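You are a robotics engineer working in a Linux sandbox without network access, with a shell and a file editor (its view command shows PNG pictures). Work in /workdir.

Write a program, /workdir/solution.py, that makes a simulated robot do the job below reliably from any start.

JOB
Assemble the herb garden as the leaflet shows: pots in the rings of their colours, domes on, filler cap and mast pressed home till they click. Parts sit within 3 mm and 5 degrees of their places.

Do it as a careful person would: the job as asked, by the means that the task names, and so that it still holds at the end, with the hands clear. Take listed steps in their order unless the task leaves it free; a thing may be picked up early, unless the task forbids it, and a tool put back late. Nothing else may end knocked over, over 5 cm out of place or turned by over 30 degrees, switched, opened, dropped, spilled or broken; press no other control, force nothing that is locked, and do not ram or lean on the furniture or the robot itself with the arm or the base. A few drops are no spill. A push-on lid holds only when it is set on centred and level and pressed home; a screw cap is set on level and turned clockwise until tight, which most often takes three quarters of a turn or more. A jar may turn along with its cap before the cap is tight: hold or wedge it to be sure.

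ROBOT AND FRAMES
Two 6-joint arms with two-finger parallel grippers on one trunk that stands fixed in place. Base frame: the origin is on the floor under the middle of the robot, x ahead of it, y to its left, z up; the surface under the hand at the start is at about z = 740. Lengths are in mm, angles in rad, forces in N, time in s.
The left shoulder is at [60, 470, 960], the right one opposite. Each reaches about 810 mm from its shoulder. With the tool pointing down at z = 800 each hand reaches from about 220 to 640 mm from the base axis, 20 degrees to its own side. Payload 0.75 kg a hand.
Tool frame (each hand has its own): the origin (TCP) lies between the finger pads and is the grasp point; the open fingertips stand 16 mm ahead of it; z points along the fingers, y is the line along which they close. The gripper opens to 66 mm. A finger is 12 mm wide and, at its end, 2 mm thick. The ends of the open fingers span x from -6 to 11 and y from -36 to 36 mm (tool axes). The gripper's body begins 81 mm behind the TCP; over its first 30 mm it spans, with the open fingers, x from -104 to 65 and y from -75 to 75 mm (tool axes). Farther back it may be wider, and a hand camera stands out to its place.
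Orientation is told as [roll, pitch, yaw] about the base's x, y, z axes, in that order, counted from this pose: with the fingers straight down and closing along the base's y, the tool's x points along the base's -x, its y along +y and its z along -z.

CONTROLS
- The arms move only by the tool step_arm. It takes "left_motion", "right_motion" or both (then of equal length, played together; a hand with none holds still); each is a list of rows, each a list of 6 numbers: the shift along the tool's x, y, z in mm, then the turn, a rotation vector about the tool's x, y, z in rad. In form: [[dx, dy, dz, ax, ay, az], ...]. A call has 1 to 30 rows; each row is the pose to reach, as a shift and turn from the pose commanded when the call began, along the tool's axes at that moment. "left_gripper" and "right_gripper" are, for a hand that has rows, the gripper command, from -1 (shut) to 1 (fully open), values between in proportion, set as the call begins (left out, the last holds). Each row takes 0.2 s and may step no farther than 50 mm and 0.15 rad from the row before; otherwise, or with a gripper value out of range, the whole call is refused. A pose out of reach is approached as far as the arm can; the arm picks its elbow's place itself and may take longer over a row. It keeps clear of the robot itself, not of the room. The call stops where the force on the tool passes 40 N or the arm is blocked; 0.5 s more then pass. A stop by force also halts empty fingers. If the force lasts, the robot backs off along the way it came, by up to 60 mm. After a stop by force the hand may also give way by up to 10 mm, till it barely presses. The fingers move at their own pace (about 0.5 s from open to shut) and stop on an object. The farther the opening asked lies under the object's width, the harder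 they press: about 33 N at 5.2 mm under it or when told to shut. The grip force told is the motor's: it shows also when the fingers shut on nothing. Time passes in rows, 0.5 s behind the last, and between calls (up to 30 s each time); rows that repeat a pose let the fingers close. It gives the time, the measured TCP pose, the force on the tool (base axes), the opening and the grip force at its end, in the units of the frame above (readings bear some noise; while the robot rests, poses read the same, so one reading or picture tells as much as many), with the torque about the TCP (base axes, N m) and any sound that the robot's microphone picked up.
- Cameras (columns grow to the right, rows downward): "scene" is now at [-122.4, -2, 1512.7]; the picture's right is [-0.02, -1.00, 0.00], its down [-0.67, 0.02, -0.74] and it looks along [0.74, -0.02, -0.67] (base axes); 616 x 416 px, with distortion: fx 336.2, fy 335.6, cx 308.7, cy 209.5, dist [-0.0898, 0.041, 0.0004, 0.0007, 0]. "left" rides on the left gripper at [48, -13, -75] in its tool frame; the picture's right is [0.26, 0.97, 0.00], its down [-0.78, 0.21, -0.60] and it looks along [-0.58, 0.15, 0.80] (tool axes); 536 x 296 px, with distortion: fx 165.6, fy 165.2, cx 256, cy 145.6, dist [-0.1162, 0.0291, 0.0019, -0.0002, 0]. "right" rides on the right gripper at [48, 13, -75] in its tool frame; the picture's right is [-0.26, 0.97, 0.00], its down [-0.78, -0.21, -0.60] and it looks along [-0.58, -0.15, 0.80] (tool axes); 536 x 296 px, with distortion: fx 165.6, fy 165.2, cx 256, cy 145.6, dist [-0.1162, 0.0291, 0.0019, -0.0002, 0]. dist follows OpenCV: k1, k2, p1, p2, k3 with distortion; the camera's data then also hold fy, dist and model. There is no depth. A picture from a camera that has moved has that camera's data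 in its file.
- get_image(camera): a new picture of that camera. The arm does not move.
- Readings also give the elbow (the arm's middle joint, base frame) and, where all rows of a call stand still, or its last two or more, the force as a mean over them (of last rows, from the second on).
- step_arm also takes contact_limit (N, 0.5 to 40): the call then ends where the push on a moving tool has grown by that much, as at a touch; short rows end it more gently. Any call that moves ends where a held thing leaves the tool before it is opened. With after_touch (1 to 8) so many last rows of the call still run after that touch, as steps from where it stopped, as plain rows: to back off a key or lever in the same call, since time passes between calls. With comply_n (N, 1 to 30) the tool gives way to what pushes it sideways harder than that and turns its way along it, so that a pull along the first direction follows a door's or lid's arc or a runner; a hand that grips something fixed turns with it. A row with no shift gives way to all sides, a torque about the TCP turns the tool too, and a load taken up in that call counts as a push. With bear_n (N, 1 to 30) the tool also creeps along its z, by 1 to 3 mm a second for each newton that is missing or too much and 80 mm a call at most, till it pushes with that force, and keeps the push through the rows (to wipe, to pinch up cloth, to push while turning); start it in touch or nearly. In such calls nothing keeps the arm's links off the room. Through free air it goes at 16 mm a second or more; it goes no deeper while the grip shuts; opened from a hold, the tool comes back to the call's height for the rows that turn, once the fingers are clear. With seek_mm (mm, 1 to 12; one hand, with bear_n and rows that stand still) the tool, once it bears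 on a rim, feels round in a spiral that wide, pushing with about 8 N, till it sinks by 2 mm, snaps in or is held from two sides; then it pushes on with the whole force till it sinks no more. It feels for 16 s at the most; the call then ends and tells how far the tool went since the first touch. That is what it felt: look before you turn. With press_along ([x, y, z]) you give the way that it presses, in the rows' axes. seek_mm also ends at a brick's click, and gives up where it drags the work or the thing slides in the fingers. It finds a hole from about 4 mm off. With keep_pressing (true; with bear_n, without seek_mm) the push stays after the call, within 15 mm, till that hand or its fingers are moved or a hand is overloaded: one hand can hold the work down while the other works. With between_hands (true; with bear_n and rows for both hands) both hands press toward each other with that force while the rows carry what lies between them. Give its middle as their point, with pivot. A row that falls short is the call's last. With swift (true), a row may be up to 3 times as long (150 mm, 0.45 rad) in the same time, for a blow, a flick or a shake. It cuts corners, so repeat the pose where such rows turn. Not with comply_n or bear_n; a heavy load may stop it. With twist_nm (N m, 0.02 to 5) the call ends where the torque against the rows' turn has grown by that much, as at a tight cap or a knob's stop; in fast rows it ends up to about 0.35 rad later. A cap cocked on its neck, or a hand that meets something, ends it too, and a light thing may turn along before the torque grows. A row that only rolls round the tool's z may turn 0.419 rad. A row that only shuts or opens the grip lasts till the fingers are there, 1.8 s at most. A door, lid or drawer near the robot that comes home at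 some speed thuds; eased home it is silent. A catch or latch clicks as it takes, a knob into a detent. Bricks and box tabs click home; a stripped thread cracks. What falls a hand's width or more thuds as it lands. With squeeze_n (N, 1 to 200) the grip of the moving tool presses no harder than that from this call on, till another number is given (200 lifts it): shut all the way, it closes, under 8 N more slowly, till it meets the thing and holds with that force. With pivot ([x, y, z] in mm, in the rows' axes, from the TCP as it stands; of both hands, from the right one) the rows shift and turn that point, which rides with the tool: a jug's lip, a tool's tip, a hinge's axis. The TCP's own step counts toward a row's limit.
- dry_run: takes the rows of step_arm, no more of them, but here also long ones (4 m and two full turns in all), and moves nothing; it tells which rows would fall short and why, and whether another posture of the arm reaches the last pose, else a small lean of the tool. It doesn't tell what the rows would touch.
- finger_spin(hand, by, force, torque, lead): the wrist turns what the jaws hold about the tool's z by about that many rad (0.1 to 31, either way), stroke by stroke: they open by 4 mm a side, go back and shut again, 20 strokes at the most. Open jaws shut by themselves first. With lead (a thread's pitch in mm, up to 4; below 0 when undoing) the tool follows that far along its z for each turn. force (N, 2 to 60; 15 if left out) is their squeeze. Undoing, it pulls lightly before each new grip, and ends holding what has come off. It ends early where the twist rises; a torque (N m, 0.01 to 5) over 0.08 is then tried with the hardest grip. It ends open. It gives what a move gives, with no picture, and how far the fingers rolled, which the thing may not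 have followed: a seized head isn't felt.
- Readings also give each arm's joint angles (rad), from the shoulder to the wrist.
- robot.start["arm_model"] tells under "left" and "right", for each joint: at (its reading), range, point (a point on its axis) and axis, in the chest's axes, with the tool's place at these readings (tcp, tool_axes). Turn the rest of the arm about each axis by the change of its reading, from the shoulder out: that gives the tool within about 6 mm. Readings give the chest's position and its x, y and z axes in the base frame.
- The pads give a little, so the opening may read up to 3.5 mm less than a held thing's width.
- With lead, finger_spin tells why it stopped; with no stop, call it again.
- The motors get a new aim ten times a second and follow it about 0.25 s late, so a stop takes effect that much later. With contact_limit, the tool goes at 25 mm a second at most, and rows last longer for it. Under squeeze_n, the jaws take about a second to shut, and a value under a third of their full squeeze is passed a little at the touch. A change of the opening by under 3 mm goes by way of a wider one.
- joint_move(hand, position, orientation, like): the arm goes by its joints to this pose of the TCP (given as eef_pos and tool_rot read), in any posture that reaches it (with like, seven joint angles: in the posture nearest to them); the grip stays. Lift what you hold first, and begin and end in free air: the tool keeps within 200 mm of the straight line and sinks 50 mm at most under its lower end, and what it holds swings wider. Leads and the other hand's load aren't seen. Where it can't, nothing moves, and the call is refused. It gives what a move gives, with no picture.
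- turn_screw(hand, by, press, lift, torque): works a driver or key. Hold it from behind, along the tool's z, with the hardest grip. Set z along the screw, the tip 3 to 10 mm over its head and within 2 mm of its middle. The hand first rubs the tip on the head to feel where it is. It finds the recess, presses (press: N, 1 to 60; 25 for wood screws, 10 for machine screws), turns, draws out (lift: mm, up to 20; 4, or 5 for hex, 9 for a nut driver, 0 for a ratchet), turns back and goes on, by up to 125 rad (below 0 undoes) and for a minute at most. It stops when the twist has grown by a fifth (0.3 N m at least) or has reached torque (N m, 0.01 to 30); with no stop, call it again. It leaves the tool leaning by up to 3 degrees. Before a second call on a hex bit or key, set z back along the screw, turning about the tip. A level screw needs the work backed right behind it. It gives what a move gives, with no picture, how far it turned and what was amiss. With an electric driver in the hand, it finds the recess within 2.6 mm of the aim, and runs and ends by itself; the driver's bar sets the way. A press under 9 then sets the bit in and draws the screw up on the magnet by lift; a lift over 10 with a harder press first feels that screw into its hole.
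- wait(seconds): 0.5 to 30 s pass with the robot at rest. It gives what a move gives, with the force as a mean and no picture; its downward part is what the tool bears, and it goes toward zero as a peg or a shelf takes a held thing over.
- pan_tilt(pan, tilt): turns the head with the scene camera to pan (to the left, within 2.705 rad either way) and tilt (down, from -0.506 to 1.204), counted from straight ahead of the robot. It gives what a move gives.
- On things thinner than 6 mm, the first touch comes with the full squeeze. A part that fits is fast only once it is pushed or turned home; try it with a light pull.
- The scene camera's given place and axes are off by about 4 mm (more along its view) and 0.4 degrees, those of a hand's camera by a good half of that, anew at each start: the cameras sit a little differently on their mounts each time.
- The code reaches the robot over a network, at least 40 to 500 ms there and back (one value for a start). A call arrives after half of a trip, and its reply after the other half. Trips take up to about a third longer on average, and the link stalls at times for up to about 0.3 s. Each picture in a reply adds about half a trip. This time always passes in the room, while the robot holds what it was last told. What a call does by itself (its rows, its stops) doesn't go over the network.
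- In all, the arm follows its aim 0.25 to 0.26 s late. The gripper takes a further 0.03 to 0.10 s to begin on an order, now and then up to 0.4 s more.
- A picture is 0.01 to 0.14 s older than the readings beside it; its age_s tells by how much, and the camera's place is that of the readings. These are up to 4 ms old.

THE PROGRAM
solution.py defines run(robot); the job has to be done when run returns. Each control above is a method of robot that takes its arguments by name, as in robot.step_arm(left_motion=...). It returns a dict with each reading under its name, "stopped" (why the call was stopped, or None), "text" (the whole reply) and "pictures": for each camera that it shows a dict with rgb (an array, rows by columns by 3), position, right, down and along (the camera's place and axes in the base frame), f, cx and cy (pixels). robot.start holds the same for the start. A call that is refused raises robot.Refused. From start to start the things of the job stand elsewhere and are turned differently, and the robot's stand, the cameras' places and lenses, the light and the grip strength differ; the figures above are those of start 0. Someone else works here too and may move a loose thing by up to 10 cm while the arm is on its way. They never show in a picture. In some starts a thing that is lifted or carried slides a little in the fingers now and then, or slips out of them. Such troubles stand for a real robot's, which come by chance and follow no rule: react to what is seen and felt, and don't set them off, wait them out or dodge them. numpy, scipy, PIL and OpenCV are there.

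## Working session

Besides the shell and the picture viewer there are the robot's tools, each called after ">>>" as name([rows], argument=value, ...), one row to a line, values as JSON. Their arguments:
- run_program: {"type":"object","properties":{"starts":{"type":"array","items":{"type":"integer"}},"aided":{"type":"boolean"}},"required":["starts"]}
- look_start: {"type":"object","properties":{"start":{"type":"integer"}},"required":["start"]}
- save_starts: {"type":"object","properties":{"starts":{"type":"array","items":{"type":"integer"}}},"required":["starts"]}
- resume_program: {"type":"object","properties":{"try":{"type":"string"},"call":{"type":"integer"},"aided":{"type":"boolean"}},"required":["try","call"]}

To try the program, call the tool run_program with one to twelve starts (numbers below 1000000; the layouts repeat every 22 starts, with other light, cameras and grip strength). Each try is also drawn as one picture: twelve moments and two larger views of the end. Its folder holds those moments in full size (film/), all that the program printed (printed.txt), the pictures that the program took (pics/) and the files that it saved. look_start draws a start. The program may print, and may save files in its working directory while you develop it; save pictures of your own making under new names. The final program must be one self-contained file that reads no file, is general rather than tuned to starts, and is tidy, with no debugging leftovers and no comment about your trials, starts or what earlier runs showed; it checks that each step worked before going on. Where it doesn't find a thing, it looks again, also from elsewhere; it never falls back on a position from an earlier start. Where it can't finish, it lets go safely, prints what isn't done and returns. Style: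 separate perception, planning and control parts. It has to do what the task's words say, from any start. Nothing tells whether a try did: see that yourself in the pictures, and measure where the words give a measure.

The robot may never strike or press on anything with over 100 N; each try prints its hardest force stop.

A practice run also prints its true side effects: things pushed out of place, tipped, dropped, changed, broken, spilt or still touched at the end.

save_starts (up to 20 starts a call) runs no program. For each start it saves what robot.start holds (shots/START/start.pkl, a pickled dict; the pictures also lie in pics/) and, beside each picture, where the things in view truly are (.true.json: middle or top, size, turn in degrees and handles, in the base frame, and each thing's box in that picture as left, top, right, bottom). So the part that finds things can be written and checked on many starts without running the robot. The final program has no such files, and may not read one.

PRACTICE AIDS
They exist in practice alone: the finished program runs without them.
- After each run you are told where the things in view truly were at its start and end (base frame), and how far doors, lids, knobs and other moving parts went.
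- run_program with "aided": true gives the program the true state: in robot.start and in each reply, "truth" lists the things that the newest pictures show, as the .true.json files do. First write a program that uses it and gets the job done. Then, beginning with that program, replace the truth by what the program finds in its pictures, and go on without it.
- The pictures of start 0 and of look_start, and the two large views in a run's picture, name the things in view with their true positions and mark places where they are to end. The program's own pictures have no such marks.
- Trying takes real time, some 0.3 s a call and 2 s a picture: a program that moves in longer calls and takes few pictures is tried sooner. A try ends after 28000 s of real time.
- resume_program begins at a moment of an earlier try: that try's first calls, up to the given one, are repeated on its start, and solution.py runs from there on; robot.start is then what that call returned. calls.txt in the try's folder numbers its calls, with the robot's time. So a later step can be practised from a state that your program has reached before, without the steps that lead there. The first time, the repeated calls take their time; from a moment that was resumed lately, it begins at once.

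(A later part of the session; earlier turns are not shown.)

```bash
cd /workdir/src; cat d_*.py e_*.py
```

```text
# ======================================================================
# Perception
# ======================================================================

GLARE = 0.35


class View:
    """One picture, the pose of its camera, and what stands in front of the things."""

    def __init__(self, picture, camera=None):
        self.rgb = np.asarray(picture["rgb"], np.float32)
        self.light = (self.rgb / 255) ** 2
        self.camera = self.camera_of(picture) if camera is None else camera
        self.focal = np.array([picture["f"], picture.get("fy", picture["f"])], float)
        self.centre = np.array([picture["cx"], picture["cy"]], float)
        self.dist = np.array(picture.get("dist", np.zeros(5)), float)
        self.blocked = np.zeros(self.rgb.shape[:2], bool)
        self.screens = []

    @staticmethod
    def camera_of(picture):
        u, _, v = np.linalg.svd(np.column_stack([picture[k] for k in ("right", "down", "along")]))
        return pose(picture["position"], u @ v)

    @property
    def eye(self):
        return self.camera[:3, 3]

    def project(self, points):
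        local = (points - self.eye) @ self.camera[:3, :3]
        flat = (local[..., :2] / np.maximum(local[..., 2:], 1e-3)).clip(-4, 4)
        x, y = flat[..., 0], flat[..., 1]
        k1, k2, p1, p2, k3 = self.dist
        r2 = x * x + y * y
        gain = 1 + r2 * (k1 + r2 * (k2 + r2 * k3))
        return self.centre + self.focal * np.stack([x * gain + 2 * p1 * x * y + p2 * (r2 + 2 * x * x),
                                                    y * gain + 2 * p2 * x * y + p1 * (r2 + 2 * y * y)], -1)

    def on_plane(self, pixels, z):
        """Where the rays through the pixels meet the level plane at height z."""
        flat = (np.asarray(pixels, float).reshape(-1, 1, 2) - self.centre) / self.focal
        flat = cv2.undistortPointsIter(flat, np.eye(3), self.dist, None, None, (1, 30, 0))[:, 0]
        rays = np.c_[flat, np.ones(len(flat))] @ self.camera[:3, :3].T
        return self.eye + rays * (z - self.eye[2]) / np.minimum(rays[:, 2:], -1e-3)

    def sight_slack(self, point):
        """One picture tells well whether two things line up sideways, less well in height, and poorly in depth."""
        sight = point - self.eye
        return np.c_[np.r_[0.1 * sight, 0, 0, 0], np.r_[1.5 * unit(np.cross(np.cross(sight, Z), sight)), 0, 0, 0]]

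    def is_open(self, pixels):
        column, row = np.moveaxis(np.rint(pixels).astype(int), -1, 0)
        height, width = self.blocked.shape
        inside = (column > 1) & (column < width - 2) & (row > 1) & (row < height - 2)
        return inside & ~self.blocked[row.clip(0, height - 1), column.clip(0, width - 1)]

    def sample(self, image, pixels):
        shape = pixels.shape[:-1]
        grid = pixels.astype(np.float32).reshape(len(pixels), -1, 2)
        values = cv2.remap(image, grid, None, cv2.INTER_LINEAR, borderMode=cv2.BORDER_REPLICATE)
        return values.reshape(*shape, *image.shape[2:])


class Outline:
    """The edge points of a posed shape that a view can show."""

    def __init__(self, view, shape, T):
        self.view, self.T = view, T
        rows, seen = shape.seen_from(apply(inv(T), view.eye))
        points = apply(T, rows[:, :3])
        seen &= view.is_open(view.project(points))
        for screen, where in view.screens:
            back = inv(where)
            seen &= ~screen.hides(apply(back, points), apply(back, view.eye), 1.0)
        self.index = np.flatnonzero(seen)
        rows, self.points = rows[seen], points[seen]
        self.pixels = view.project(self.points)
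        self.flow = np.stack([view.project(self.points + 0.05 * a) - self.pixels for a in (X, Y, Z)], -1) / 0.05
        tangent, outward = (np.einsum("nij,nj->ni", self.flow, rows[:, k:k + 3] @ T[:3, :3].T) for k in (3, 6))
        self.tint = rows[:, 9:12]
        self.weight = rows[:, 12] * (shape.spacing * np.linalg.norm(tangent, axis=1) / 2).clip(0.2, 1)
        normal = unit(tangent[:, ::-1] * (1, -1))
        self.normal = normal * np.where((normal * outward).sum(1) < 0, -1, 1)[:, None]

    def __len__(self):
        return len(self.points)

    def jacobian(self):
        """How far each point moves across its edge for a small twist of the pose."""
        push = np.einsum("ni,nij->nj", self.normal, self.flow)
        return np.c_[push, np.cross(self.points - self.T[:3, 3], push)]

    def responses(self, reach):
        """Offsets across the edge, and at each one the edge's likeness and slope."""
        offsets = np.arange(-reach - 2, reach + 2.01, 0.5)
        line = self.pixels[:, None] + offsets[:, None] * self.normal[:, None]
        along = self.normal[:, None, ::-1] * (0.7, -0.7)
        light = sum(self.view.sample(self.view.light, line + k * along) for k in (-1, 0, 1)) / 3
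        log = np.log(255 * np.sqrt(light) + 12) + 0.6 * light ** 6  # the camera flattens the highlights
        step = log[:, :-4] - log[:, 4:]
        drop = np.einsum("nsc,nc->ns", step, self.tint)
        drop = np.where(self.tint.any(1)[:, None], drop, 1.5 * np.linalg.norm(step, axis=2))
        likeness = (drop / (np.abs(drop) + 0.4)).clip(0) * self.view.is_open(line[:, 2:-2])
        slope = np.linalg.norm(light[:, 1:-3] - light[:, 3:-1], axis=2)
        level = np.sqrt(light[:, 2:-2].mean(2)) + 0.03
        return offsets[2:-2], likeness * slope / (slope + 0.05 * level), slope

    def match(self, reach):
        """The offset of the likeliest edge within reach of each point, and how clear it is."""
        offsets, likeness, slope = self.responses(reach)
        before, here, after = slope[:, :-2], slope[:, 1:-1], slope[:, 2:]
        clarity = likeness[:, 1:-1] * ((here >= before) & (here > after))
        best = (clarity * np.exp(-0.5 * (offsets[1:-1] / reach) ** 2)).argmax(1)
        at = np.arange(len(best)), best
        bend = np.minimum(before[at] - 2 * here[at] + after[at], -1e-6)
        return offsets[1:-1][best] + (0.25 * (before[at] - after[at]) / bend).clip(-0.3, 0.3), clarity[at]

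    def glare(self, offsets):
        """For edges at those offsets: 1 where the inner side is blown out, -1 where the outer side is, else 0."""
        sides = self.pixels[:, None] + (offsets[:, None] + (-1.5, 1.5))[..., None] * self.normal[:, None]
        inner, outer = self.view.sample(self.view.rgb, sides).mean(2).T
        return np.sign(inner - outer) * ((np.maximum(inner, outer) - 220) / 20).clip(0, 1)


class Fit:
    """A pose, its root covariance, and the share and number of edge points that bear it out."""

    def __init__(self, T, slack=np.zeros((6, 6)), support=0.0, count=0):
        self.T, self.slack, self.support, self.count = T, slack, support, count

    def loosened(self, play):
        return Fit(self.T, np.linalg.cholesky(self.slack @ self.slack.T + play @ play.T))

    def carrying(self, relative, play):
        """What to expect of a thing that sits on this one, with some play."""
        T = self.T @ relative
        lever = np.eye(6)
        lever[:3, 3:] = np.cross(T[:3, 3] - self.T[:3, 3], np.eye(3))
        return Fit(T, lever @ self.slack).loosened(play)


def refine(views, shape, start, prior, reaches=(4, 3, 2, 1.5, 1.5)):
    """Fit the shape's edges from the start pose on, held loosely to the prior.

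    Blown-out faces look larger than they are; by how many pixels is the seventh unknown.
    """
    T, fit = start, prior
    stiffness = block_diag(np.linalg.inv(prior.slack @ prior.slack.T), 1 / GLARE ** 2)
    for reach in reaches:
        outlines = [o for o in (Outline(view, shape, T) for view in views) if len(o)]
        if sum(map(len, outlines)) < 8:
            return Fit(prior.T, prior.slack)
        matches = [o.match(reach) for o in outlines]
        offset, clarity = np.hstack(matches)
        jacobian = np.vstack([np.c_[o.jacobian(), o.glare(m[0])] for o, m in zip(outlines, matches)])
        weight = np.hstack([o.weight for o in outlines])
        pull, step = stiffness @ np.r_[twist_between(T, prior.T), GLARE], np.r_[np.zeros(6), GLARE]
        for width in np.geomspace(reach * 0.6, max(0.4, reach * 0.25), 4):
            miss = offset - jacobian @ step
            trust = weight * clarity * (clarity > 0.08) / (1 + (miss / width) ** 2) ** 2 / 0.6 ** 2
            normal = jacobian.T @ (jacobian * trust[:, None]) + stiffness
            step = np.linalg.solve(normal, jacobian.T @ (trust * offset) + pull)
        T = nudged(T, step[:6])
        good = (clarity > 0.15) & (np.abs(offset - jacobian @ step) < 0.9)
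        slack = np.linalg.cholesky(np.linalg.inv(0.3 * normal + 0.7 * stiffness)[:6, :6])
        fit = Fit(T, slack, float(weight @ good / weight.sum()), int(good.sum()))
    return fit


def likely_starts(views, shape, prior, slack, count=4):
    """The few poses around the prior whose edges the pictures bear out best, by a random search."""
    draws = np.random.default_rng(0).normal(size=(3000, 6)) * np.linspace(0.2, 1.3, 3000)[:, None]
    tables = []
    for outline in (Outline(view, shape, prior) for view in views):
        if len(outline):
            gain = outline.jacobian() @ slack
            reach = int(np.clip(3 * np.linalg.norm(gain, axis=1).max(), 4, 40))
            table = cv2.GaussianBlur(outline.responses(reach)[1].astype(np.float32), (9, 1), 1.6)
            tables.append((gain, table * outline.weight[:, None]))
    if not tables:
        return [prior]

    def merit(samples):
        total = -0.1 * (samples ** 2).sum(1)
        for gain, table in tables:
            cell = np.rint(2 * samples @ gain.T + table.shape[1] // 2).astype(int).clip(0, table.shape[1] - 1)
            total += table[np.arange(len(table)), cell].sum(1)
        return total

    leaders = draws[np.argsort(-merit(draws))[:12]]
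    for scale in (0.5, 0.3, 0.15, 0.08):
        trials = leaders[:, None] + scale * draws[::30]
        leaders = trials[np.arange(12), merit(trials.reshape(-1, 6)).reshape(12, -1).argmax(1)]
    gain, chosen = np.vstack([gain for gain, _ in tables]), []
    for leader in leaders[np.argsort(-merit(leaders))]:
        if all(np.abs(gain @ (leader - other)).mean() > 1.2 for other in chosen):
            chosen.append(leader)
    return [nudged(prior, slack @ leader) for leader in chosen[:count]]


def locate(views, shape, prior):
    """The best fit of the shape near the prior."""
    def merit(fit):
        stray = np.linalg.solve(prior.slack, twist_between(prior.T, fit.T))
        return fit.support - 0.003 * stray @ stray

    starts = [prior.T] + likely_starts(views, shape, prior.T, prior.slack)
    return max((refine(views, shape, start, prior) for start in starts), key=merit)


class HandCamera:
    """Knows where a hand's camera truly sits on the gripper and which pixels the fingers hide."""

    def __init__(self, picture, tool, opening):
        self.given = inv(tool) @ View.camera_of(picture)
        view = View(picture, self.given)
        fingers = locate([view], finger_outline(opening), Fit(np.eye(4), slack_of(2, 2.4, 0.2, 0.2)))
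        self.mount = inv(fingers.T) @ self.given if fingers.support > 0.6 else self.given
        self.size = view.rgb.shape[1::-1]
        pixels = np.stack(np.meshgrid(*(np.arange(0.5, n, 2) for n in self.size)), -1)
        view.camera = pose(rotation=rot(X * np.pi))
        self.rays = apply(self.mount @ view.camera, view.on_plane(pixels, -200))
        self.masks = {}

    def finger_mask(self, opening):
        opening = round(opening)
        if opening not in self.masks:
            hidden = np.zeros(len(self.rays), bool)
            for mirror, piece in itertools.product(((1, 1, 1), (1, -1, 1)), FINGER):
                hidden |= piece.hides(self.rays * mirror - Y * opening / 2,
                                      self.mount[:3, 3] * mirror - Y * opening / 2, 0.3)
            small = hidden.reshape(-1, self.size[0] // 2).astype(np.uint8)
            self.masks[opening] = cv2.dilate(cv2.resize(small, self.size, interpolation=cv2.INTER_NEAREST),
                                             np.ones((3, 3))) > 0
        return self.masks[opening]

    def read_tool(self, picture):
        """The pose that the arm's readings gave the tool when the picture was taken."""
        return View.camera_of(picture) @ inv(self.given)

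    def view(self, picture, tool, opening):
        view = View(picture, tool @ self.mount)
        view.blocked = self.finger_mask(opening)
        view.tool = tool
        return view


class Layout:
    """Where each thing is believed to be, which parts have been handled, and which are fitted."""

    TOOL_SLACK = slack_of(2.0, 2.0, 0.7, 0.7)
    PLAY = slack_of(0.7, 0.3, 0.3, 0.3)

    def __init__(self):
        self.where = {}
        self.handled = set()
        self.fitted = []

    def things(self, *without):
        return [(SHAPES[name], T) for name, T in self.where.items() if name not in without]

    def seat(self, name):
        return self.where[PARTS[name].base] @ PARTS[name].seat

    def on_table(self, name):
        return name in self.where and SHAPES[name].lowest(self.where[name]) < TABLE_Z + 9

    def put(self, name, T):
        """Note a thing's pose; the fitted parts move with the trough."""
        if name == "trough":
            for rider in self.fitted:
                self.where[rider] = T @ inv(self.where[name]) @ self.where[rider]
        self.where[name] = T

    def correct(self, name, T):
        """Take over a sighting's place and heading; the thing rests as it did."""
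        self.put(name, slid(self.where[name], T))

    def expected(self, view, name, doubt):
        return Fit(view.tool, self.TOOL_SLACK).carrying(inv(view.tool) @ self.where[name],
                                                        slack_of(doubt, 0.1, 0.1, doubt / 3))

    def fit(self, view, name, prior, screens=()):
        view.screens = self.things(name) + list(screens)
        return locate([view], SHAPES[name], prior)

    def sight(self, view, name, doubt=2.0, screens=()):
        """Find a thing in a hand's picture, with the help of what it sits on; doubt is in mm.

        Gives None where the picture should show the thing plainly and does not.
        """
        prior = self.expected(view, name, doubt)
        if name in self.fitted:
            base = self.sight(view, PARTS[name].base, doubt, screens)
            if base is None:
                return None
            prior = base.carrying(PARTS[name].seat, self.PLAY)
        fit = self.fit(view, name, prior, screens)
        if fit.support > 0.45 and fit.count > 20:
            return fit
        return prior if len(Outline(view, SHAPES[name], prior.T)) < 70 else None

    def track(self, view, name, anchor, slack, loose, screens=()):
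        """Find a part within the slack of an anchor pose, or within the loose slack if it has slid or tipped.

        The anchor has a slack of its own and takes its share of what the picture shows.
        Gives the part's pose with its slack against the anchor, and the anchor's pose; or None.
        """
        fit = self.fit(view, name, anchor.loosened(slack), screens)
        if fit.support < 0.8:
            wide = self.fit(view, name, anchor.loosened(loose), screens)
            if wide.support > fit.support + 0.1 and wide.count > 1.15 * fit.count:
                fit, slack = self.fit(view, name, Fit(wide.T, anchor.loosened(loose).slack), screens), loose
        if fit.support < 0.35 or fit.count < 15:
            return None
        own = slack @ slack.T
        total = own + anchor.slack @ anchor.slack.T
        share, moved = own @ np.linalg.inv(total), twist_between(anchor.T, fit.T)
        remaining = own - share @ (total - fit.slack @ fit.slack.T) @ share.T
        return Fit(fit.T, np.linalg.cholesky(remaining), fit.support), nudged(anchor.T, moved - share @ moved)


def slip_slack(tool, held):
    """How a held part may shift between the flat pads: along them, and about the line they close on."""
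    spread = np.kron(np.eye(2), tool[:3, :3]) @ np.diag([4, 0.3, 4, 0.4 * DEG, 7 * DEG, 0.4 * DEG])
    return Fit(tool @ pose(PINCH), spread).carrying(pose(-PINCH) @ held, slack_of(1.5, 1.5, 1.0, 1.0)).slack


def squared(held, grip):
    """A gripped part's pose in the tool once the pads have centred it and lined it up."""
    pinch = held @ grip @ pose(PINCH)
    return pose(pinch[:3, 3] * (1, 0, 1), turn_between(pinch[:3, 1], Y) @ pinch[:3, :3]) @ inv(grip @ pose(PINCH))


# Colours as log(red / green), log(blue / green) and log brightness, counted from the shaded table's; and their spreads.
COLOURS = {
    "table": ((0.0, 0.0, 0.0), (0.07, 0.07, 0.35)),
    "sunlit": ((0.08, 0.02, 0.45), (0.06, 0.07, 0.25)),
    "pale": ((0.24, 0.09, 0.45), (0.06, 0.09, 0.25)),
    "wood": ((0.36, -0.1, 0.3), (0.06, 0.09, 0.25)),
    "black": ((0.17, 0.15, -0.95), (0.12, 0.12, 0.4)),
    "green": ((-0.43, -0.42, -0.7), (0.16, 0.2, 0.4)),
    "yellow": ((0.39, -0.97, -0.2), (0.12, 0.25, 0.4)),
    "purple": ((0.54, 0.71, -0.6), (0.18, 0.22, 0.4)),
    "blue": ((-0.35, 0.62, -0.15), (0.2, 0.2, 0.4)),
    "orange": ((0.56, -0.38, 0.1), (0.12, 0.14, 0.3)),
}


class Overview:
    """Searches the whole table in one view, by the colours of the things' marks and then by their edges."""

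    CELL = 3
    BORDER = 90
    XS = np.arange(200, 910, 2 * CELL)
    YS = np.arange(-620, 621, 2 * CELL)

    def __init__(self, view):
        self.view = view
        log = np.log(view.rgb + 12)
        pixels = view.project(lattice(self.XS[15:-20:3], self.YS[25:-25:3], (TABLE_Z,)))
        samples = view.sample(log, pixels[view.is_open(pixels)][None])[0]
        greenness = samples[:, 1] - samples[:, 0]
        log -= np.median(samples[greenness >= np.median(greenness)], axis=0)
        features = np.dstack([log[..., 0] - log[..., 1], log[..., 2] - log[..., 1], log.mean(2)])
        likeness = {name: np.exp(-0.5 * (((features - middle) / spread) ** 2).sum(2))
                    for name, (middle, spread) in COLOURS.items()}
        self.maps = {name: value / (sum(likeness.values()) + 0.02) for name, value in likeness.items()}
        self.maps["table"] += self.maps["sunlit"]
        width = int(30 * view.focal[0] / (1.4 * (view.eye[2] - TABLE_Z))) | 1
        self.maps["glint"] = (cv2.morphologyEx(log[..., 0], cv2.MORPH_TOPHAT, np.ones((width, width))) / 0.3).clip(0, 1)
        self.unknown = view.blocked.astype(np.uint8)
        self.plans = {}

    def cover(self, shape, T):
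        """Take a thing's pixels out of the search."""
        self.view.screens.append((shape, T))
        for solid in shape.solids:
            corners = np.rint(self.view.project(apply(T, solid.points))).astype(np.int32)
            cv2.fillConvexPoly(self.unknown, cv2.convexHull(corners), 1)
        self.plans.clear()

    def plan(self, colour, z):
        """How well the picture shows the colour over each cell of the level plane at height z."""
        if (colour, z) not in self.plans:
            xs, ys = (axis[0] + self.CELL * np.arange(-self.BORDER, 2 * len(axis) + self.BORDER)
                      for axis in (self.XS, self.YS))
            pixels = self.view.project(np.dstack([*np.meshgrid(xs, ys, indexing="ij"), np.full((len(xs), len(ys)), z)]))
            known = np.where(self.unknown, 0.15, self.maps[colour]).astype(np.float32)
            self.plans[colour, z] = np.where(self.view.is_open(pixels), self.view.sample(known, pixels), 0.15)
        return self.plans[colour, z]

    def scores(self, shape, rest):
        """How well the marks fit, up to 1, when the shape rests like that at each place on the table."""
        total = 0.0
        for colour, weight, points in shape.marks:
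            for x, y, z in apply(rest, points):
                i, j = self.BORDER + round(x / self.CELL), self.BORDER + round(y / self.CELL)
                plan = self.plan(colour, 2 * round(z / 2))
                total = total + weight / len(points) * plan[i:i + 2 * len(self.XS):2, j:j + 2 * len(self.YS):2]
        return total / sum(max(weight, 0) for _, weight, _ in shape.marks)

    def find(self, shape, tilt, yaws, least):
        """The likeliest fit of the shape resting at that tilt whose edges have at least that support, or None."""
        rest = shape.resting(tilt)
        rests = [upright(0, 0, 0, yaw * DEG) @ rest for yaw in yaws]
        scores = np.array([self.scores(shape, rest) for rest in rests])
        best, most = None, 0.0
        for _ in range(24 if tilt else 12):
            k, i, j = np.unravel_index(scores.argmax(), scores.shape)
            if scores[k, i, j] < max(0.4, most - 0.95):
                break
            guess = shifted(rests[k], (self.XS[i], self.YS[j], 0))
            fit = locate([self.view], shape, Fit(guess, slack_of(6, 0.1, 0.1, 5)))
            if fit.support > least and fit.count > 15 and scores[k, i, j] + fit.support > most:
                best, most = fit, scores[k, i, j] + fit.support
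                best.T = slid(guess, fit.T)
            scores[np.abs(np.subtract(yaws, yaws[k])) < 13, max(i - 4, 0):i + 5, max(j - 4, 0):j + 5] = -1
        return best

    def find_thing(self, name, may_have_fallen):
        """The pose of the thing, or None. Of the ways to rest that fit well, the one that explains most counts."""
        yaws, least = SEARCHES[name]
        fits = [self.find(SHAPES[name], 0, yaws, least)]
        if may_have_fallen:
            step = 15 if len(yaws) == 1 else 6
            fits += [self.find(SHAPES[name], tilt, yaws if tilt == 180 else range(0, 360, step), 0.6)
                     for tilt in PARTS[name].tilts if tilt]
        fits = [fit for fit in fits if fit]
        good = [fit for fit in fits if all(fit.support > other.support - 0.07 for other in fits)]
        return max(good, key=lambda fit: fit.count).T if good else None


# The things that stand on the table, the plainest first: their possible yaws, and the support that they need.
SEARCHES = {
    "trough": (range(-150, -29, 5), 0.42),
    "deck": (range(0, 360, 6), 0.6),
    **{colour + " pot": ((0,), 0.55) for colour in RING_XY},
    "float": ((0,), 0.6),
    "cap": ((0,), 0.65),
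    "holder": (range(0, 90, 15), 0.6),
    "lamp": (range(0, 360, 6), 0.6),
    "leaflet": (range(-130, -49, 5), 0.3),
    "mast": (range(0, 90, 15), 0.7),
    **{colour + " dome": ((0,), 0.72) for colour in RING_XY},
}


def seems_moved(layout, view, screens, name):
    """Whether the view should show the thing at its noted place and does not."""
    T, view.screens = layout.where[name], layout.things(name) + screens
    fit = refine([view], SHAPES[name], T, Fit(T, slack_of(4, 0.1, 0.1, 2)), (3, 2, 1.5))
    shift = twist_between(T, fit.T)
    in_sight = len(Outline(view, SHAPES[name], T)) > 30
    return in_sight and (fit.support < 0.42 or norm(shift[:3]) + 100 * norm(shift[3:]) > 14)


def mast_in_holder(layout, view):
    """The pose of the mast if the view shows it standing in its holder, or None."""
    if "holder" not in layout.where:
        return None
    fit = locate([view], MAST, Fit(lifted(layout.where["holder"], 8), slack_of(3, 0.1, 0.7, 1)))
    return levelled(fit.T, TABLE_Z + 8) if fit.support > 0.65 else None


def search(layout, view, screens, names):
    """Look for the named things all over the table; gives those that the view does not show."""
    view.screens = []
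    overview, missing = Overview(view), []
    for shape, T in screens + layout.things(*names, *(layout.fitted if "trough" in names else [])):
        overview.cover(shape, T)
    for name in (name for name in SEARCHES if name in names):
        T = mast_in_holder(layout, view) if name == "mast" else None
        if T is None and (name != "mast" or name in layout.handled):
            T = overview.find_thing(name, name in layout.handled)
        if T is None:
            missing.append(name)
            continue
        layout.put(name, T)
        for thing in [name] + (layout.fitted if name == "trough" else []):
            overview.cover(SHAPES[thing], layout.where[thing])
    return missing
```

```bash
cd /workdir/src; cat f_*.py g_*.py h_*.py i_*.py
```

```text
# ======================================================================
# Planning
# ======================================================================

SHOULDER = {"left": np.array([60.0, 470.0, 960.0]), "right": np.array([60.0, -470.0, 960.0])}
UPPER_ARM = np.array([60.0, 0.0, 300.0])
FOREARM = 300.0
HAND = 200.0
FLANGE = np.array([[0.0, 0, 1], [0, 1, 0], [-1, 0, 0]])
JOINT_LOW = np.array([-3.05, -1.81, 0.035, -3.05, -1.83, -3.05])
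JOINT_HIGH = np.array([3.05, 1.22, 3.10, 3.05, 2.19, 3.05])


def chain(side, q):
    """The tool's pose, and each joint's point and axis, at the joint angles q."""
    hand = 1.0 if side == "right" else -1.0
    steps = ((hand * Z, 0.0, 0 * X), (Y, 0.0, UPPER_ARM), (Y, -np.pi / 2, FOREARM * X),
             (hand * X, 0.0, 0 * X), (Y, 0.0, 0 * X), (hand * X, 0.0, HAND * X))
    place, turn, points, axes = SHOULDER[side], np.eye(3), [], []
    for angle, (axis, zero, link) in zip(q, steps):
        points.append(place)
        axes.append(turn @ axis)
        turn = turn @ rot(axis * (angle + zero))
        place = place + turn @ link
    return pose(place, turn @ FLANGE), np.array(points), np.array(axes)


def arm_jacobian(side, q):
    tool, points, axes = chain(side, q)
    return np.vstack([np.cross(axes, tool[:3, 3] - points).T, axes.T])


def joint_angles(side, tool, near):
    """The joint angles nearest to `near` that reach the pose, or None."""
    hand = 1.0 if side == "right" else -1.0
    wrist = tool[:3, 3] - HAND * tool[:3, 2] - SHOULDER[side]
    upper, span = norm(UPPER_ARM), norm(wrist)
    if not 100 < span < upper + FOREARM:
        return None
    crook = np.arctan2(UPPER_ARM[0], UPPER_ARM[2])
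    bend = np.arccos((span ** 2 - upper ** 2 - FOREARM ** 2) / (2 * upper * FOREARM))
    lean = np.arctan2(norm(wrist[:2]), wrist[2]) - np.arctan2(FOREARM * np.sin(bend), upper + FOREARM * np.cos(bend))
    heading = np.arctan2(wrist[1], wrist[0])
    m = (rot(Z * heading) @ rot(Y * (lean + bend - np.pi / 2))).T @ tool[:3, :3] @ FLANGE.T
    options = [np.array([hand * heading, lean - crook, bend + crook,
                         hand * np.arctan2(flip * m[1, 0], -flip * m[2, 0]),
                         flip * np.arccos(np.clip(m[0, 0], -1, 1)),
                         hand * np.arctan2(flip * m[0, 1], flip * m[0, 2])]) for flip in (1, -1)]
    q = min(options, key=lambda option: norm(option - near))
    return q if (q > JOINT_LOW).all() and (q < JOINT_HIGH).all() else None


def gravity_torque(side, q, load=0.0):
    """Roughly what each joint bears (N m) of the arm's weight and of a load (N) at the tool."""
    tool, points, axes = chain(side, q)
    weights = ((2, (points[1] + points[2]) / 2, 8.0), (3, (points[2] + points[3]) / 2, 8.0),
               (6, apply(tool, (-15, 0, -115)), 7.0), (6, tool[:3, 3], load))
    torque = np.zeros(6)
    for carriers, place, newtons in weights:
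        torque[:carriers] += (np.cross(place - points, -Z * newtons) * axes).sum(1)[:carriers] / 1000
    return torque


REACH = 597.0
EASY_REACH = 575.0
CRUISE_Z = TABLE_Z + 125


def bearing(side, point):
    return float(np.arctan2(*(point[:2] - SHOULDER[side][:2])[::-1]))


def stretch(side, tool):
    return norm(tool[:3, 3] - HAND * tool[:3, 2] - SHOULDER[side])


def posture(side, tool, near=np.array([0.0, 0, 1.5, 0, 1.2, 0]), spare=1.0):
    """Joint angles for the pose that keep some reserve (spare from 0 to 1) to the arm's limits, or None."""
    wrist = tool[:3, 3] - HAND * tool[:3, 2] - SHOULDER[side]
    if not 250 + 30 * spare < norm(wrist) < REACH + 7 * (1 - spare) or norm(wrist[:2]) < 170 + 30 * spare:
        return None
    q = joint_angles(side, tool, near)
    if q is None or abs(q[4]) < 0.1 * spare or np.minimum(q - JOINT_LOW, JOINT_HIGH - q).min() < 0.03 * spare:
        return None
    return q


def drawn_in(side, tool, limit=EASY_REACH, least=0.0):
    """The pose, shifted level toward the shoulder as far as it takes to reach it."""
    wrist = tool[:3, 3] - HAND * tool[:3, 2] - SHOULDER[side]
    excess = norm(wrist[:2]) - np.sqrt(max(limit ** 2 - wrist[2] ** 2, 1.0))
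    return shifted(tool, -max(excess, least) * unit(wrist * (1, 1, 0)))


def viewpoint(side, target, distance, heading, lean, spin=0.0, aim=18 * DEG):
    """A tool pose whose camera has the target in the clear, ahead of the fingers."""
    tool = leaning((0, 0, 0), heading, lean, spin)
    camera = np.array([48, 13 if side == "right" else -13, -75])
    return drawn_in(side, shifted(tool, target - apply(tool, camera + distance * (rot(-Y * aim) @ Z))))


def straight(start, goal, step=25.0):
    """The poses after the start on the straight way to the goal."""
    twist = twist_between(start, goal)
    count = int(max(1, np.ceil(norm(twist[:3]) / step), np.ceil(norm(twist[3:]) / (0.004 * step))))
    return [nudged(start, twist * k / count) for k in range(1, count + 1)]


def follow(side, q, poses, spare=1.0):
    """The joint angles that go through the poses without a jump, or None."""
    path = []
    for tool in poses:
        following = posture(side, tool, q, spare)
        if following is None or np.abs(following - q).max() > 0.45:
            return None
        path.append(q := following)
    return path


def finger_points():
    lines = [((x0, y0, 15.6), (x1, y1, z1)) for x0, x1, z1 in ((-3, -25, -52), (3.6, 0, -48), (9.5, 21, -40))
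             for y0, y1 in ((0, 5.5), (3.2, 26.5))]
    blade = np.vstack([np.linspace(a, b, 9) for a, b in lines])
    return np.vstack([blade, lattice((-20, 3, 26), (7, 26.5), (-55, -70))])


FINGER_POINTS = finger_points()
HAND_BALLS = np.array([(x, y, -96, 17) for x in (-25, 0, 25) for y in np.linspace(-60, 60, 6)]
                      + [(48, y, -86, 19) for y in (-13, 13)]
                      + [(x, y, z, 20) for x in (-55, -85) for y in (-12, 12) for z in (-100, -130)]
                      + [(0, 0, -140, 45), (0, 0, -195, 45)], float)


def arm_balls(side, q, opening, cargo=None):
    """Rows of x, y, z and radius that cover the arm and its cargo (points in the tool frame)."""
    tool, points, _ = chain(side, q)
    finger = FINGER_POINTS + Y * opening / 2
    dots = np.vstack([finger, finger * (1, -1, 1)] + ([] if cargo is None else [cargo]))
    links = np.vstack([np.linspace(points[1], points[2], 5)[1:], np.linspace(points[2], points[3], 6)])
    return np.vstack([np.c_[apply(tool, dots), np.zeros(len(dots))],
                      np.c_[apply(tool, HAND_BALLS[:, :3]), HAND_BALLS[:, 3]],
                      np.c_[links, np.full(len(links), 42.0)]])


def clearance(things, centres, radii=0.0):
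    """How far each ball is from the posed shapes, up to 50 mm."""
    radii = np.broadcast_to(radii, len(centres))
    gap = np.full(len(centres), 50.0)
    for shape, T in things:
        (low, high), local = shape.bounds, apply(inv(T), centres)
        near = np.flatnonzero(np.maximum.reduce([*(low - local).T, *(local - high).T]) < radii + 50)
        if len(near):
            distance = np.min([solid.distance(local[near]) for solid in shape.solids], axis=0)
            gap[near] = np.minimum(gap[near], distance - radii[near])
    return gap


class Room:
    """What an arm must keep clear of: the table, its own stand, posed shapes and the other arm."""

    def __init__(self, things, other_arm):
        self.things = things + [(STAND, np.eye(4))]
        self.other_arm = other_arm[other_arm[:, 3] > 0]

    def gaps(self, balls):
        """The least clearance of each set of balls."""
        balls = np.asarray(balls)
        centres, radii = balls[..., :3].reshape(-1, 3), balls[..., 3].ravel()
        apart = (cdist(centres, self.other_arm[:, :3]) - self.other_arm[:, 3]).min(1) - 15
        gap = np.minimum(clearance(self.things, centres, radii), np.minimum(apart, centres[:, 2] - TABLE_Z) - radii)
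        return gap.reshape(len(balls), -1).min(1)


def leg(side, q, last):
    """Joint angles on to the last: on the straight way, or by the joints where the wrist would turn over on it."""
    path = follow(side, q, straight(chain(side, q)[0], chain(side, last)[0]), 0.5)
    if path is None or not np.allclose(path[-1], last):
        path = list(np.linspace(q, last, 2 + int(np.abs(last - q).max() / 0.07))[1:])
    return path


def route(side, q, goal, room, opening, cargo=None, margin=30.0):
    """Joint angles along a way to the goal that keeps clear of the room, or None."""
    start, last = chain(side, q)[0], posture(side, goal, spare=0.5)
    if last is None:
        return None
    near = norm((goal - start)[:2, 3]) < 60
    ways = [[last]] if near or min(start[2, 3], goal[2, 3]) > CRUISE_Z else []
    lifts = [(rise, back) for rise in (0, 40, 80, 130, 200, 280) for back in (0, 60, 140)]
    for rise, back in sorted(lifts, key=lambda lift: lift[0] + 1.5 * lift[1]):
        height = min(max(start[2, 3], goal[2, 3], 0 if near else CRUISE_Z) + rise, 1120)
        above = [posture(side, drawn_in(side, lifted(T, max(height - T[2, 3], 0)), REACH - 10, back), like, 0.5)
                 for T, like in ((start, q), (goal, last))]
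        ways += [[above[1], last], [above[0], last], above + [last]]
    first_gap, last_gap = room.gaps([arm_balls(side, end, opening, cargo) for end in (q, last)])
    best, least_lack = None, 0.6
    for way in ways:
        if any(stop is None for stop in way):
            continue
        path = [q]
        for stop in way:
            path += leg(side, path[-1], stop)
        dense = np.array([p for a, b in zip(path, path[1:]) for p in ((a + b) / 2, b)])
        balls = np.array([arm_balls(side, p, opening, cargo) for p in dense])
        tips = balls[:, 0, :3]
        near_start = first_gap - 2 + 0.15 * np.linalg.norm(tips - apply(start, FINGER_POINTS[0] + Y * opening / 2), axis=1)
        near_goal = last_gap - 2 + 0.15 * np.linalg.norm(tips - tips[-1], axis=1)
        wanted = np.minimum(margin, np.minimum(near_start, near_goal))
        lack = ((wanted - room.gaps(balls)) / np.maximum(wanted, 4.0)).max()
        if lack <= 0:
            return path[1:]
        if lack < least_lack:
            best, least_lack = path[1:], lack
    return best


class Calibration:
    """Finds both arms' joint offsets from sightings of the trough, which stands level on the table."""

    OFFSET_SPREAD = np.array([1.2, 1.2, 1.2, 3.0, 2.0, 3.0]) * DEG
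    NOISE = np.array([1.0, 1.0, 1.2, 0.3 * DEG, 0.3 * DEG, 0.3 * DEG])

    def __init__(self, trough):
        self.prior = np.r_[np.zeros(12), trough[:2, 3], yaw_of(trough)]
        self.spread = np.r_[self.OFFSET_SPREAD, self.OFFSET_SPREAD, 9.0, 9.0, 1.0 * DEG]
        self.state, self.covariance = self.prior, np.diag(self.spread ** 2)
        self.sightings = []

    def offsets(self, side, state=None):
        state = self.state if state is None else state
        return state[:6] if side == "left" else state[6:12]

    def trough(self, state=None):
        x, y, yaw = (self.state if state is None else state)[12:]
        return upright(x, y, TABLE_Z, yaw)

    def _miss(self, state, side, read_q, relative):
        tool = chain(side, read_q + self.offsets(side, state))[0]
        return twist_between(self.trough(state), tool @ relative)

    def _gains(self, function):
        return np.array([(function(self.state + step) - function(self.state)) / step.sum()
                         for step in np.diag(self.spread * 1e-3)]).T

    def expected(self, side, read_q):
        """Where the trough should appear from these joint readings."""
        relative = inv(chain(side, read_q + self.offsets(side))[0]) @ self.trough()
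        gains = self._gains(lambda state: self._miss(state, side, read_q, relative))
        covariance = gains @ self.covariance @ gains.T + np.diag((2 * self.NOISE) ** 2)
        return Fit(self.trough(), np.linalg.cholesky(covariance))

    def add(self, side, read_q, tool, fit):
        spread = np.hypot(self.NOISE, np.linalg.norm(fit.slack, axis=1))
        self.sightings.append((side, read_q, inv(tool) @ fit.T, spread))
        for _ in range(5):
            trust = [1 / noise / np.sqrt(1 + np.mean((self._miss(self.state, *seen) / noise) ** 2) / 4)
                     for *seen, noise in self.sightings]

            def misses(state):
                return np.concatenate([(state - self.prior) / self.spread]
                                      + [self._miss(state, *s[:3]) * w for s, w in zip(self.sightings, trust)])

            gains = self._gains(misses)
            self.covariance = np.linalg.inv(gains.T @ gains)
            self.state = self.state - self.covariance @ gains.T @ misses(self.state)


HOVER = 22.0
REGRASPS = 4


def backed(tool, distance):
    """The pose on the way in to a grip, which runs between straight down and along the fingers."""
    return shifted(tool, distance * unit(Z - tool[:3, 2]))


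def effort(side, poses, room, opening):
    """How awkward the poses are for the arm; infinite if one is out of reach or touches something."""
    postures = [posture(side, poses[0])]
    if postures[0] is None or follow(side, postures[0], straight(poses[0], poses[-1])) is None:
        return np.inf
    postures += [posture(side, tool, postures[0]) for tool in poses[1:]]
    if any(q is None for q in postures):
        return np.inf
    gap = room.gaps([arm_balls(side, q, opening) for q in postures]).min()
    q, wrist_bend = postures[0], min(abs(q[4]) for q in postures)
    strain = (max(max(stretch(side, tool) for tool in poses) - 540, 0) / 25) ** 2 + (max(q[1] - 1.02, 0) / 0.06) ** 2
    return np.inf if gap < 0.5 else strain + 8 * np.exp(-gap / 4) + 0.4 * (q[3] ** 2 + q[5] ** 2) + 0.1 / wrist_bend ** 2


def easiest(options, cost):
    """The least cost and the option that has it."""
    costs = [cost(option) for option in options]
    return min(costs), options[int(np.argmin(costs))]


def taking_effort(side, tool, room, opening):
    return effort(side, [tool, lifted(tool, 45), backed(tool, 20), backed(tool, 45), backed(tool, 70)], room, opening)


def best_turn(part, seat, held, room):
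    """The effort and the turn of the part with which it is best set on its seat."""
    def cost(turn):
        tool = seat @ turn @ inv(held)
        return effort(part.hand, [tool, backed(tool, 20), backed(tool, 50), lifted(tool, part.entry + HOVER)],
                      room, grip_width(part.shape, inv(held)) + 8)

    return easiest(part.turns, cost)


def best_grip(part, lies, seat, room):
    """The effort and the tool's pose in the part's frame that serve best both to take it and to set it."""
    plans = []
    for rank, grip in enumerate(part.grips):
        opening = grip_width(part.shape, grip) + 12
        taking, turn = easiest(part.turns, lambda t: taking_effort(part.hand, lies @ t @ grip, room, opening))
        plans.append((0.4 * rank + taking + best_turn(part, seat, inv(grip), room)[0], turn @ grip))
        if plans[-1][0] < 0.4 * rank + 1.0:
            break
    return min(plans, key=lambda plan: plan[0])


def best_viewpoint(side, target, distance, turn, lean, room):
    """A clear viewpoint near the one that is turned so far from the arm's own bearing."""
    def candidate(change):
        extra_turn, extra_lean, extra_distance = change
        return viewpoint(side, target, distance + extra_distance,
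                         bearing(side, target) + turn + extra_turn * DEG, lean + extra_lean * DEG)

    def cost(change):
        q = posture(side, candidate(change))
        gap = -1 if q is None else room.gaps([arm_balls(side, q, 66)])[0]
        return np.inf if gap < 12 else norm(np.divide(change, (15, 10, 20))) + max(30 - gap, 0) / 4

    least, change = easiest(list(itertools.product((0, -15, 15, -30, 30), (0, -10, 10, 20), (0, 20, 45, 80))), cost)
    return None if least == np.inf else candidate(change)


def clear_spots(side, room, count=4):
    """The roomiest spots of the table within easy reach, some way apart."""
    spots = np.array([SHOULDER[side] * (1, 1, 0) + (reach * np.cos(angle), reach * np.sin(angle), TABLE_Z + 20)
                      for reach in (430, 480, 380, 530, 330, 580) for angle in np.arange(-1.1, 1.15, 0.1)])
    spots, chosen = spots[np.abs(spots[:, 1]) < 450], []
    for spot in spots[np.argsort(-clearance(room.things, spots, 100.0), kind="stable")]:
        if all(norm(spot - other) > 110 for other in chosen):
            chosen.append(spot)
    return chosen[:count]


class Regrasp:
    """Plans how a part that cannot be fitted as it lies is set down anew, several times over if need be.

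    For each grip and each place on the table it works out the effort that still lies ahead from there.
    """

    def __init__(self, part, seat, room):
        self.part, self.room, self.grips = part, room, part.grips + part.spare_grips
        outline = part.shape.hull_points()
        stops = [(upright(*spot[:2], 0, yaw * DEG) @ part.shape.resting(tilt), 5 + 2 * rank)
                 for spot in clear_spots(part.hand, room) for yaw in range(0, 360, 30)
                 for rank, tilt in enumerate(part.tilts)]
        stops = [stop for stop in stops if clearance(room.things, apply(stop[0], outline)).min() > 20]
        self.places, tolls = [place for place, _ in stops], [toll for _, toll in stops]
        quarter_turns = part.turns[::max(len(part.turns) // 4, 1)]
        reaching = np.reshape([self.best_tool(place, grip, quarter_turns[:4 if abs(place[2, 2]) < 0.9 else 1])[0]
                               for place in self.places for grip in self.grips], (-1, len(self.grips)))
        self.after_grip = np.r_[[rank / 2 + best_turn(part, seat, inv(grip), room)[0]
                                 for rank, grip in enumerate(part.grips)], [np.inf] * len(part.spare_grips)]
        for _ in range(REGRASPS):
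            self.after_place = tolls + (reaching + self.after_grip).min(1)
            self.after_grip = np.vstack([self.after_grip, reaching + self.after_place[:, None]]).min(0)

    def best_tool(self, place, grip, turns):
        """The effort and the tool's pose with which the part is best gripped like that at the place."""
        tools = [place @ turn @ grip for turn in turns]
        from_above = [tool for tool in tools if tool[2, 2] < -0.4 and abs(tool[2, 1]) < 0.55]
        if not from_above:
            return np.inf, None
        opening = grip_width(self.part.shape, grip) + 12
        return easiest(from_above, lambda tool: taking_effort(self.part.hand, tool, self.room, opening))

    def next_grip(self, lies):
        """The tool's pose in the part's frame by which to take it, or None."""
        options = [self.best_tool(lies, grip, self.part.turns) for grip in self.grips]
        costs = self.after_grip + [cost for cost, _ in options]
        return inv(lies) @ options[costs.argmin()][1] if costs.min() < np.inf else None

    def next_place(self, held):
        """The place where to set the held part down and the tool's pose for it; any place, if none leads on."""
        best, least = (None, None), np.inf
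        for place, ahead in sorted(zip(self.places, self.after_place.clip(0, 200)), key=lambda pair: pair[1]):
            if ahead < least:
                cost, tool = self.best_tool(place, inv(held), self.part.turns)
                if ahead + cost < least:
                    best, least = (place, tool), ahead + cost
        return best


def farthest_reach(trough):
    """The most that an arm must stretch to fit a part with the trough standing there."""
    where, most = {"trough": trough}, 0.0
    for name, part in PARTS.items():
        where[name] = where[part.base] @ part.seat
        above = lifted(where[name], part.entry + HOVER)
        turns = part.turns[::max(len(part.turns) // 8, 1)]
        most = max(most, min(stretch(part.hand, above @ turn @ grip) for turn in turns for grip in part.grips[:2]))
    return most


def best_trough_place(start, things):
    """Where to draw the trough so that both arms reach all of it and it touches nothing on its way."""
    outline = TROUGH.hull_points()

    def cost(goal):
        twist = twist_between(start, goal)
        return (max(farthest_reach(goal) - 545, 0) / 10) ** 2 + norm(twist[:3]) / 80 + (twist[5] / (15 * DEG)) ** 2

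    def crowding(goal):
        way = np.vstack([apply(T, outline) for T in straight(start, goal, 40)])
        return (max(22 - clearance(things, way).min(), 0) / 4) ** 2

    goals = [upright(x, y, TABLE_Z, yaw * DEG)
             for x in range(360, 431, 14) for y in range(-50, 31, 10) for yaw in range(-114, -83, 6)]
    best, least = start, cost(start)
    for own, goal in sorted(((cost(goal), goal) for goal in goals), key=lambda pair: pair[0]):
        if own < least and own + crowding(goal) < least:
            best, least = goal, own + crowding(goal)
    return best
```

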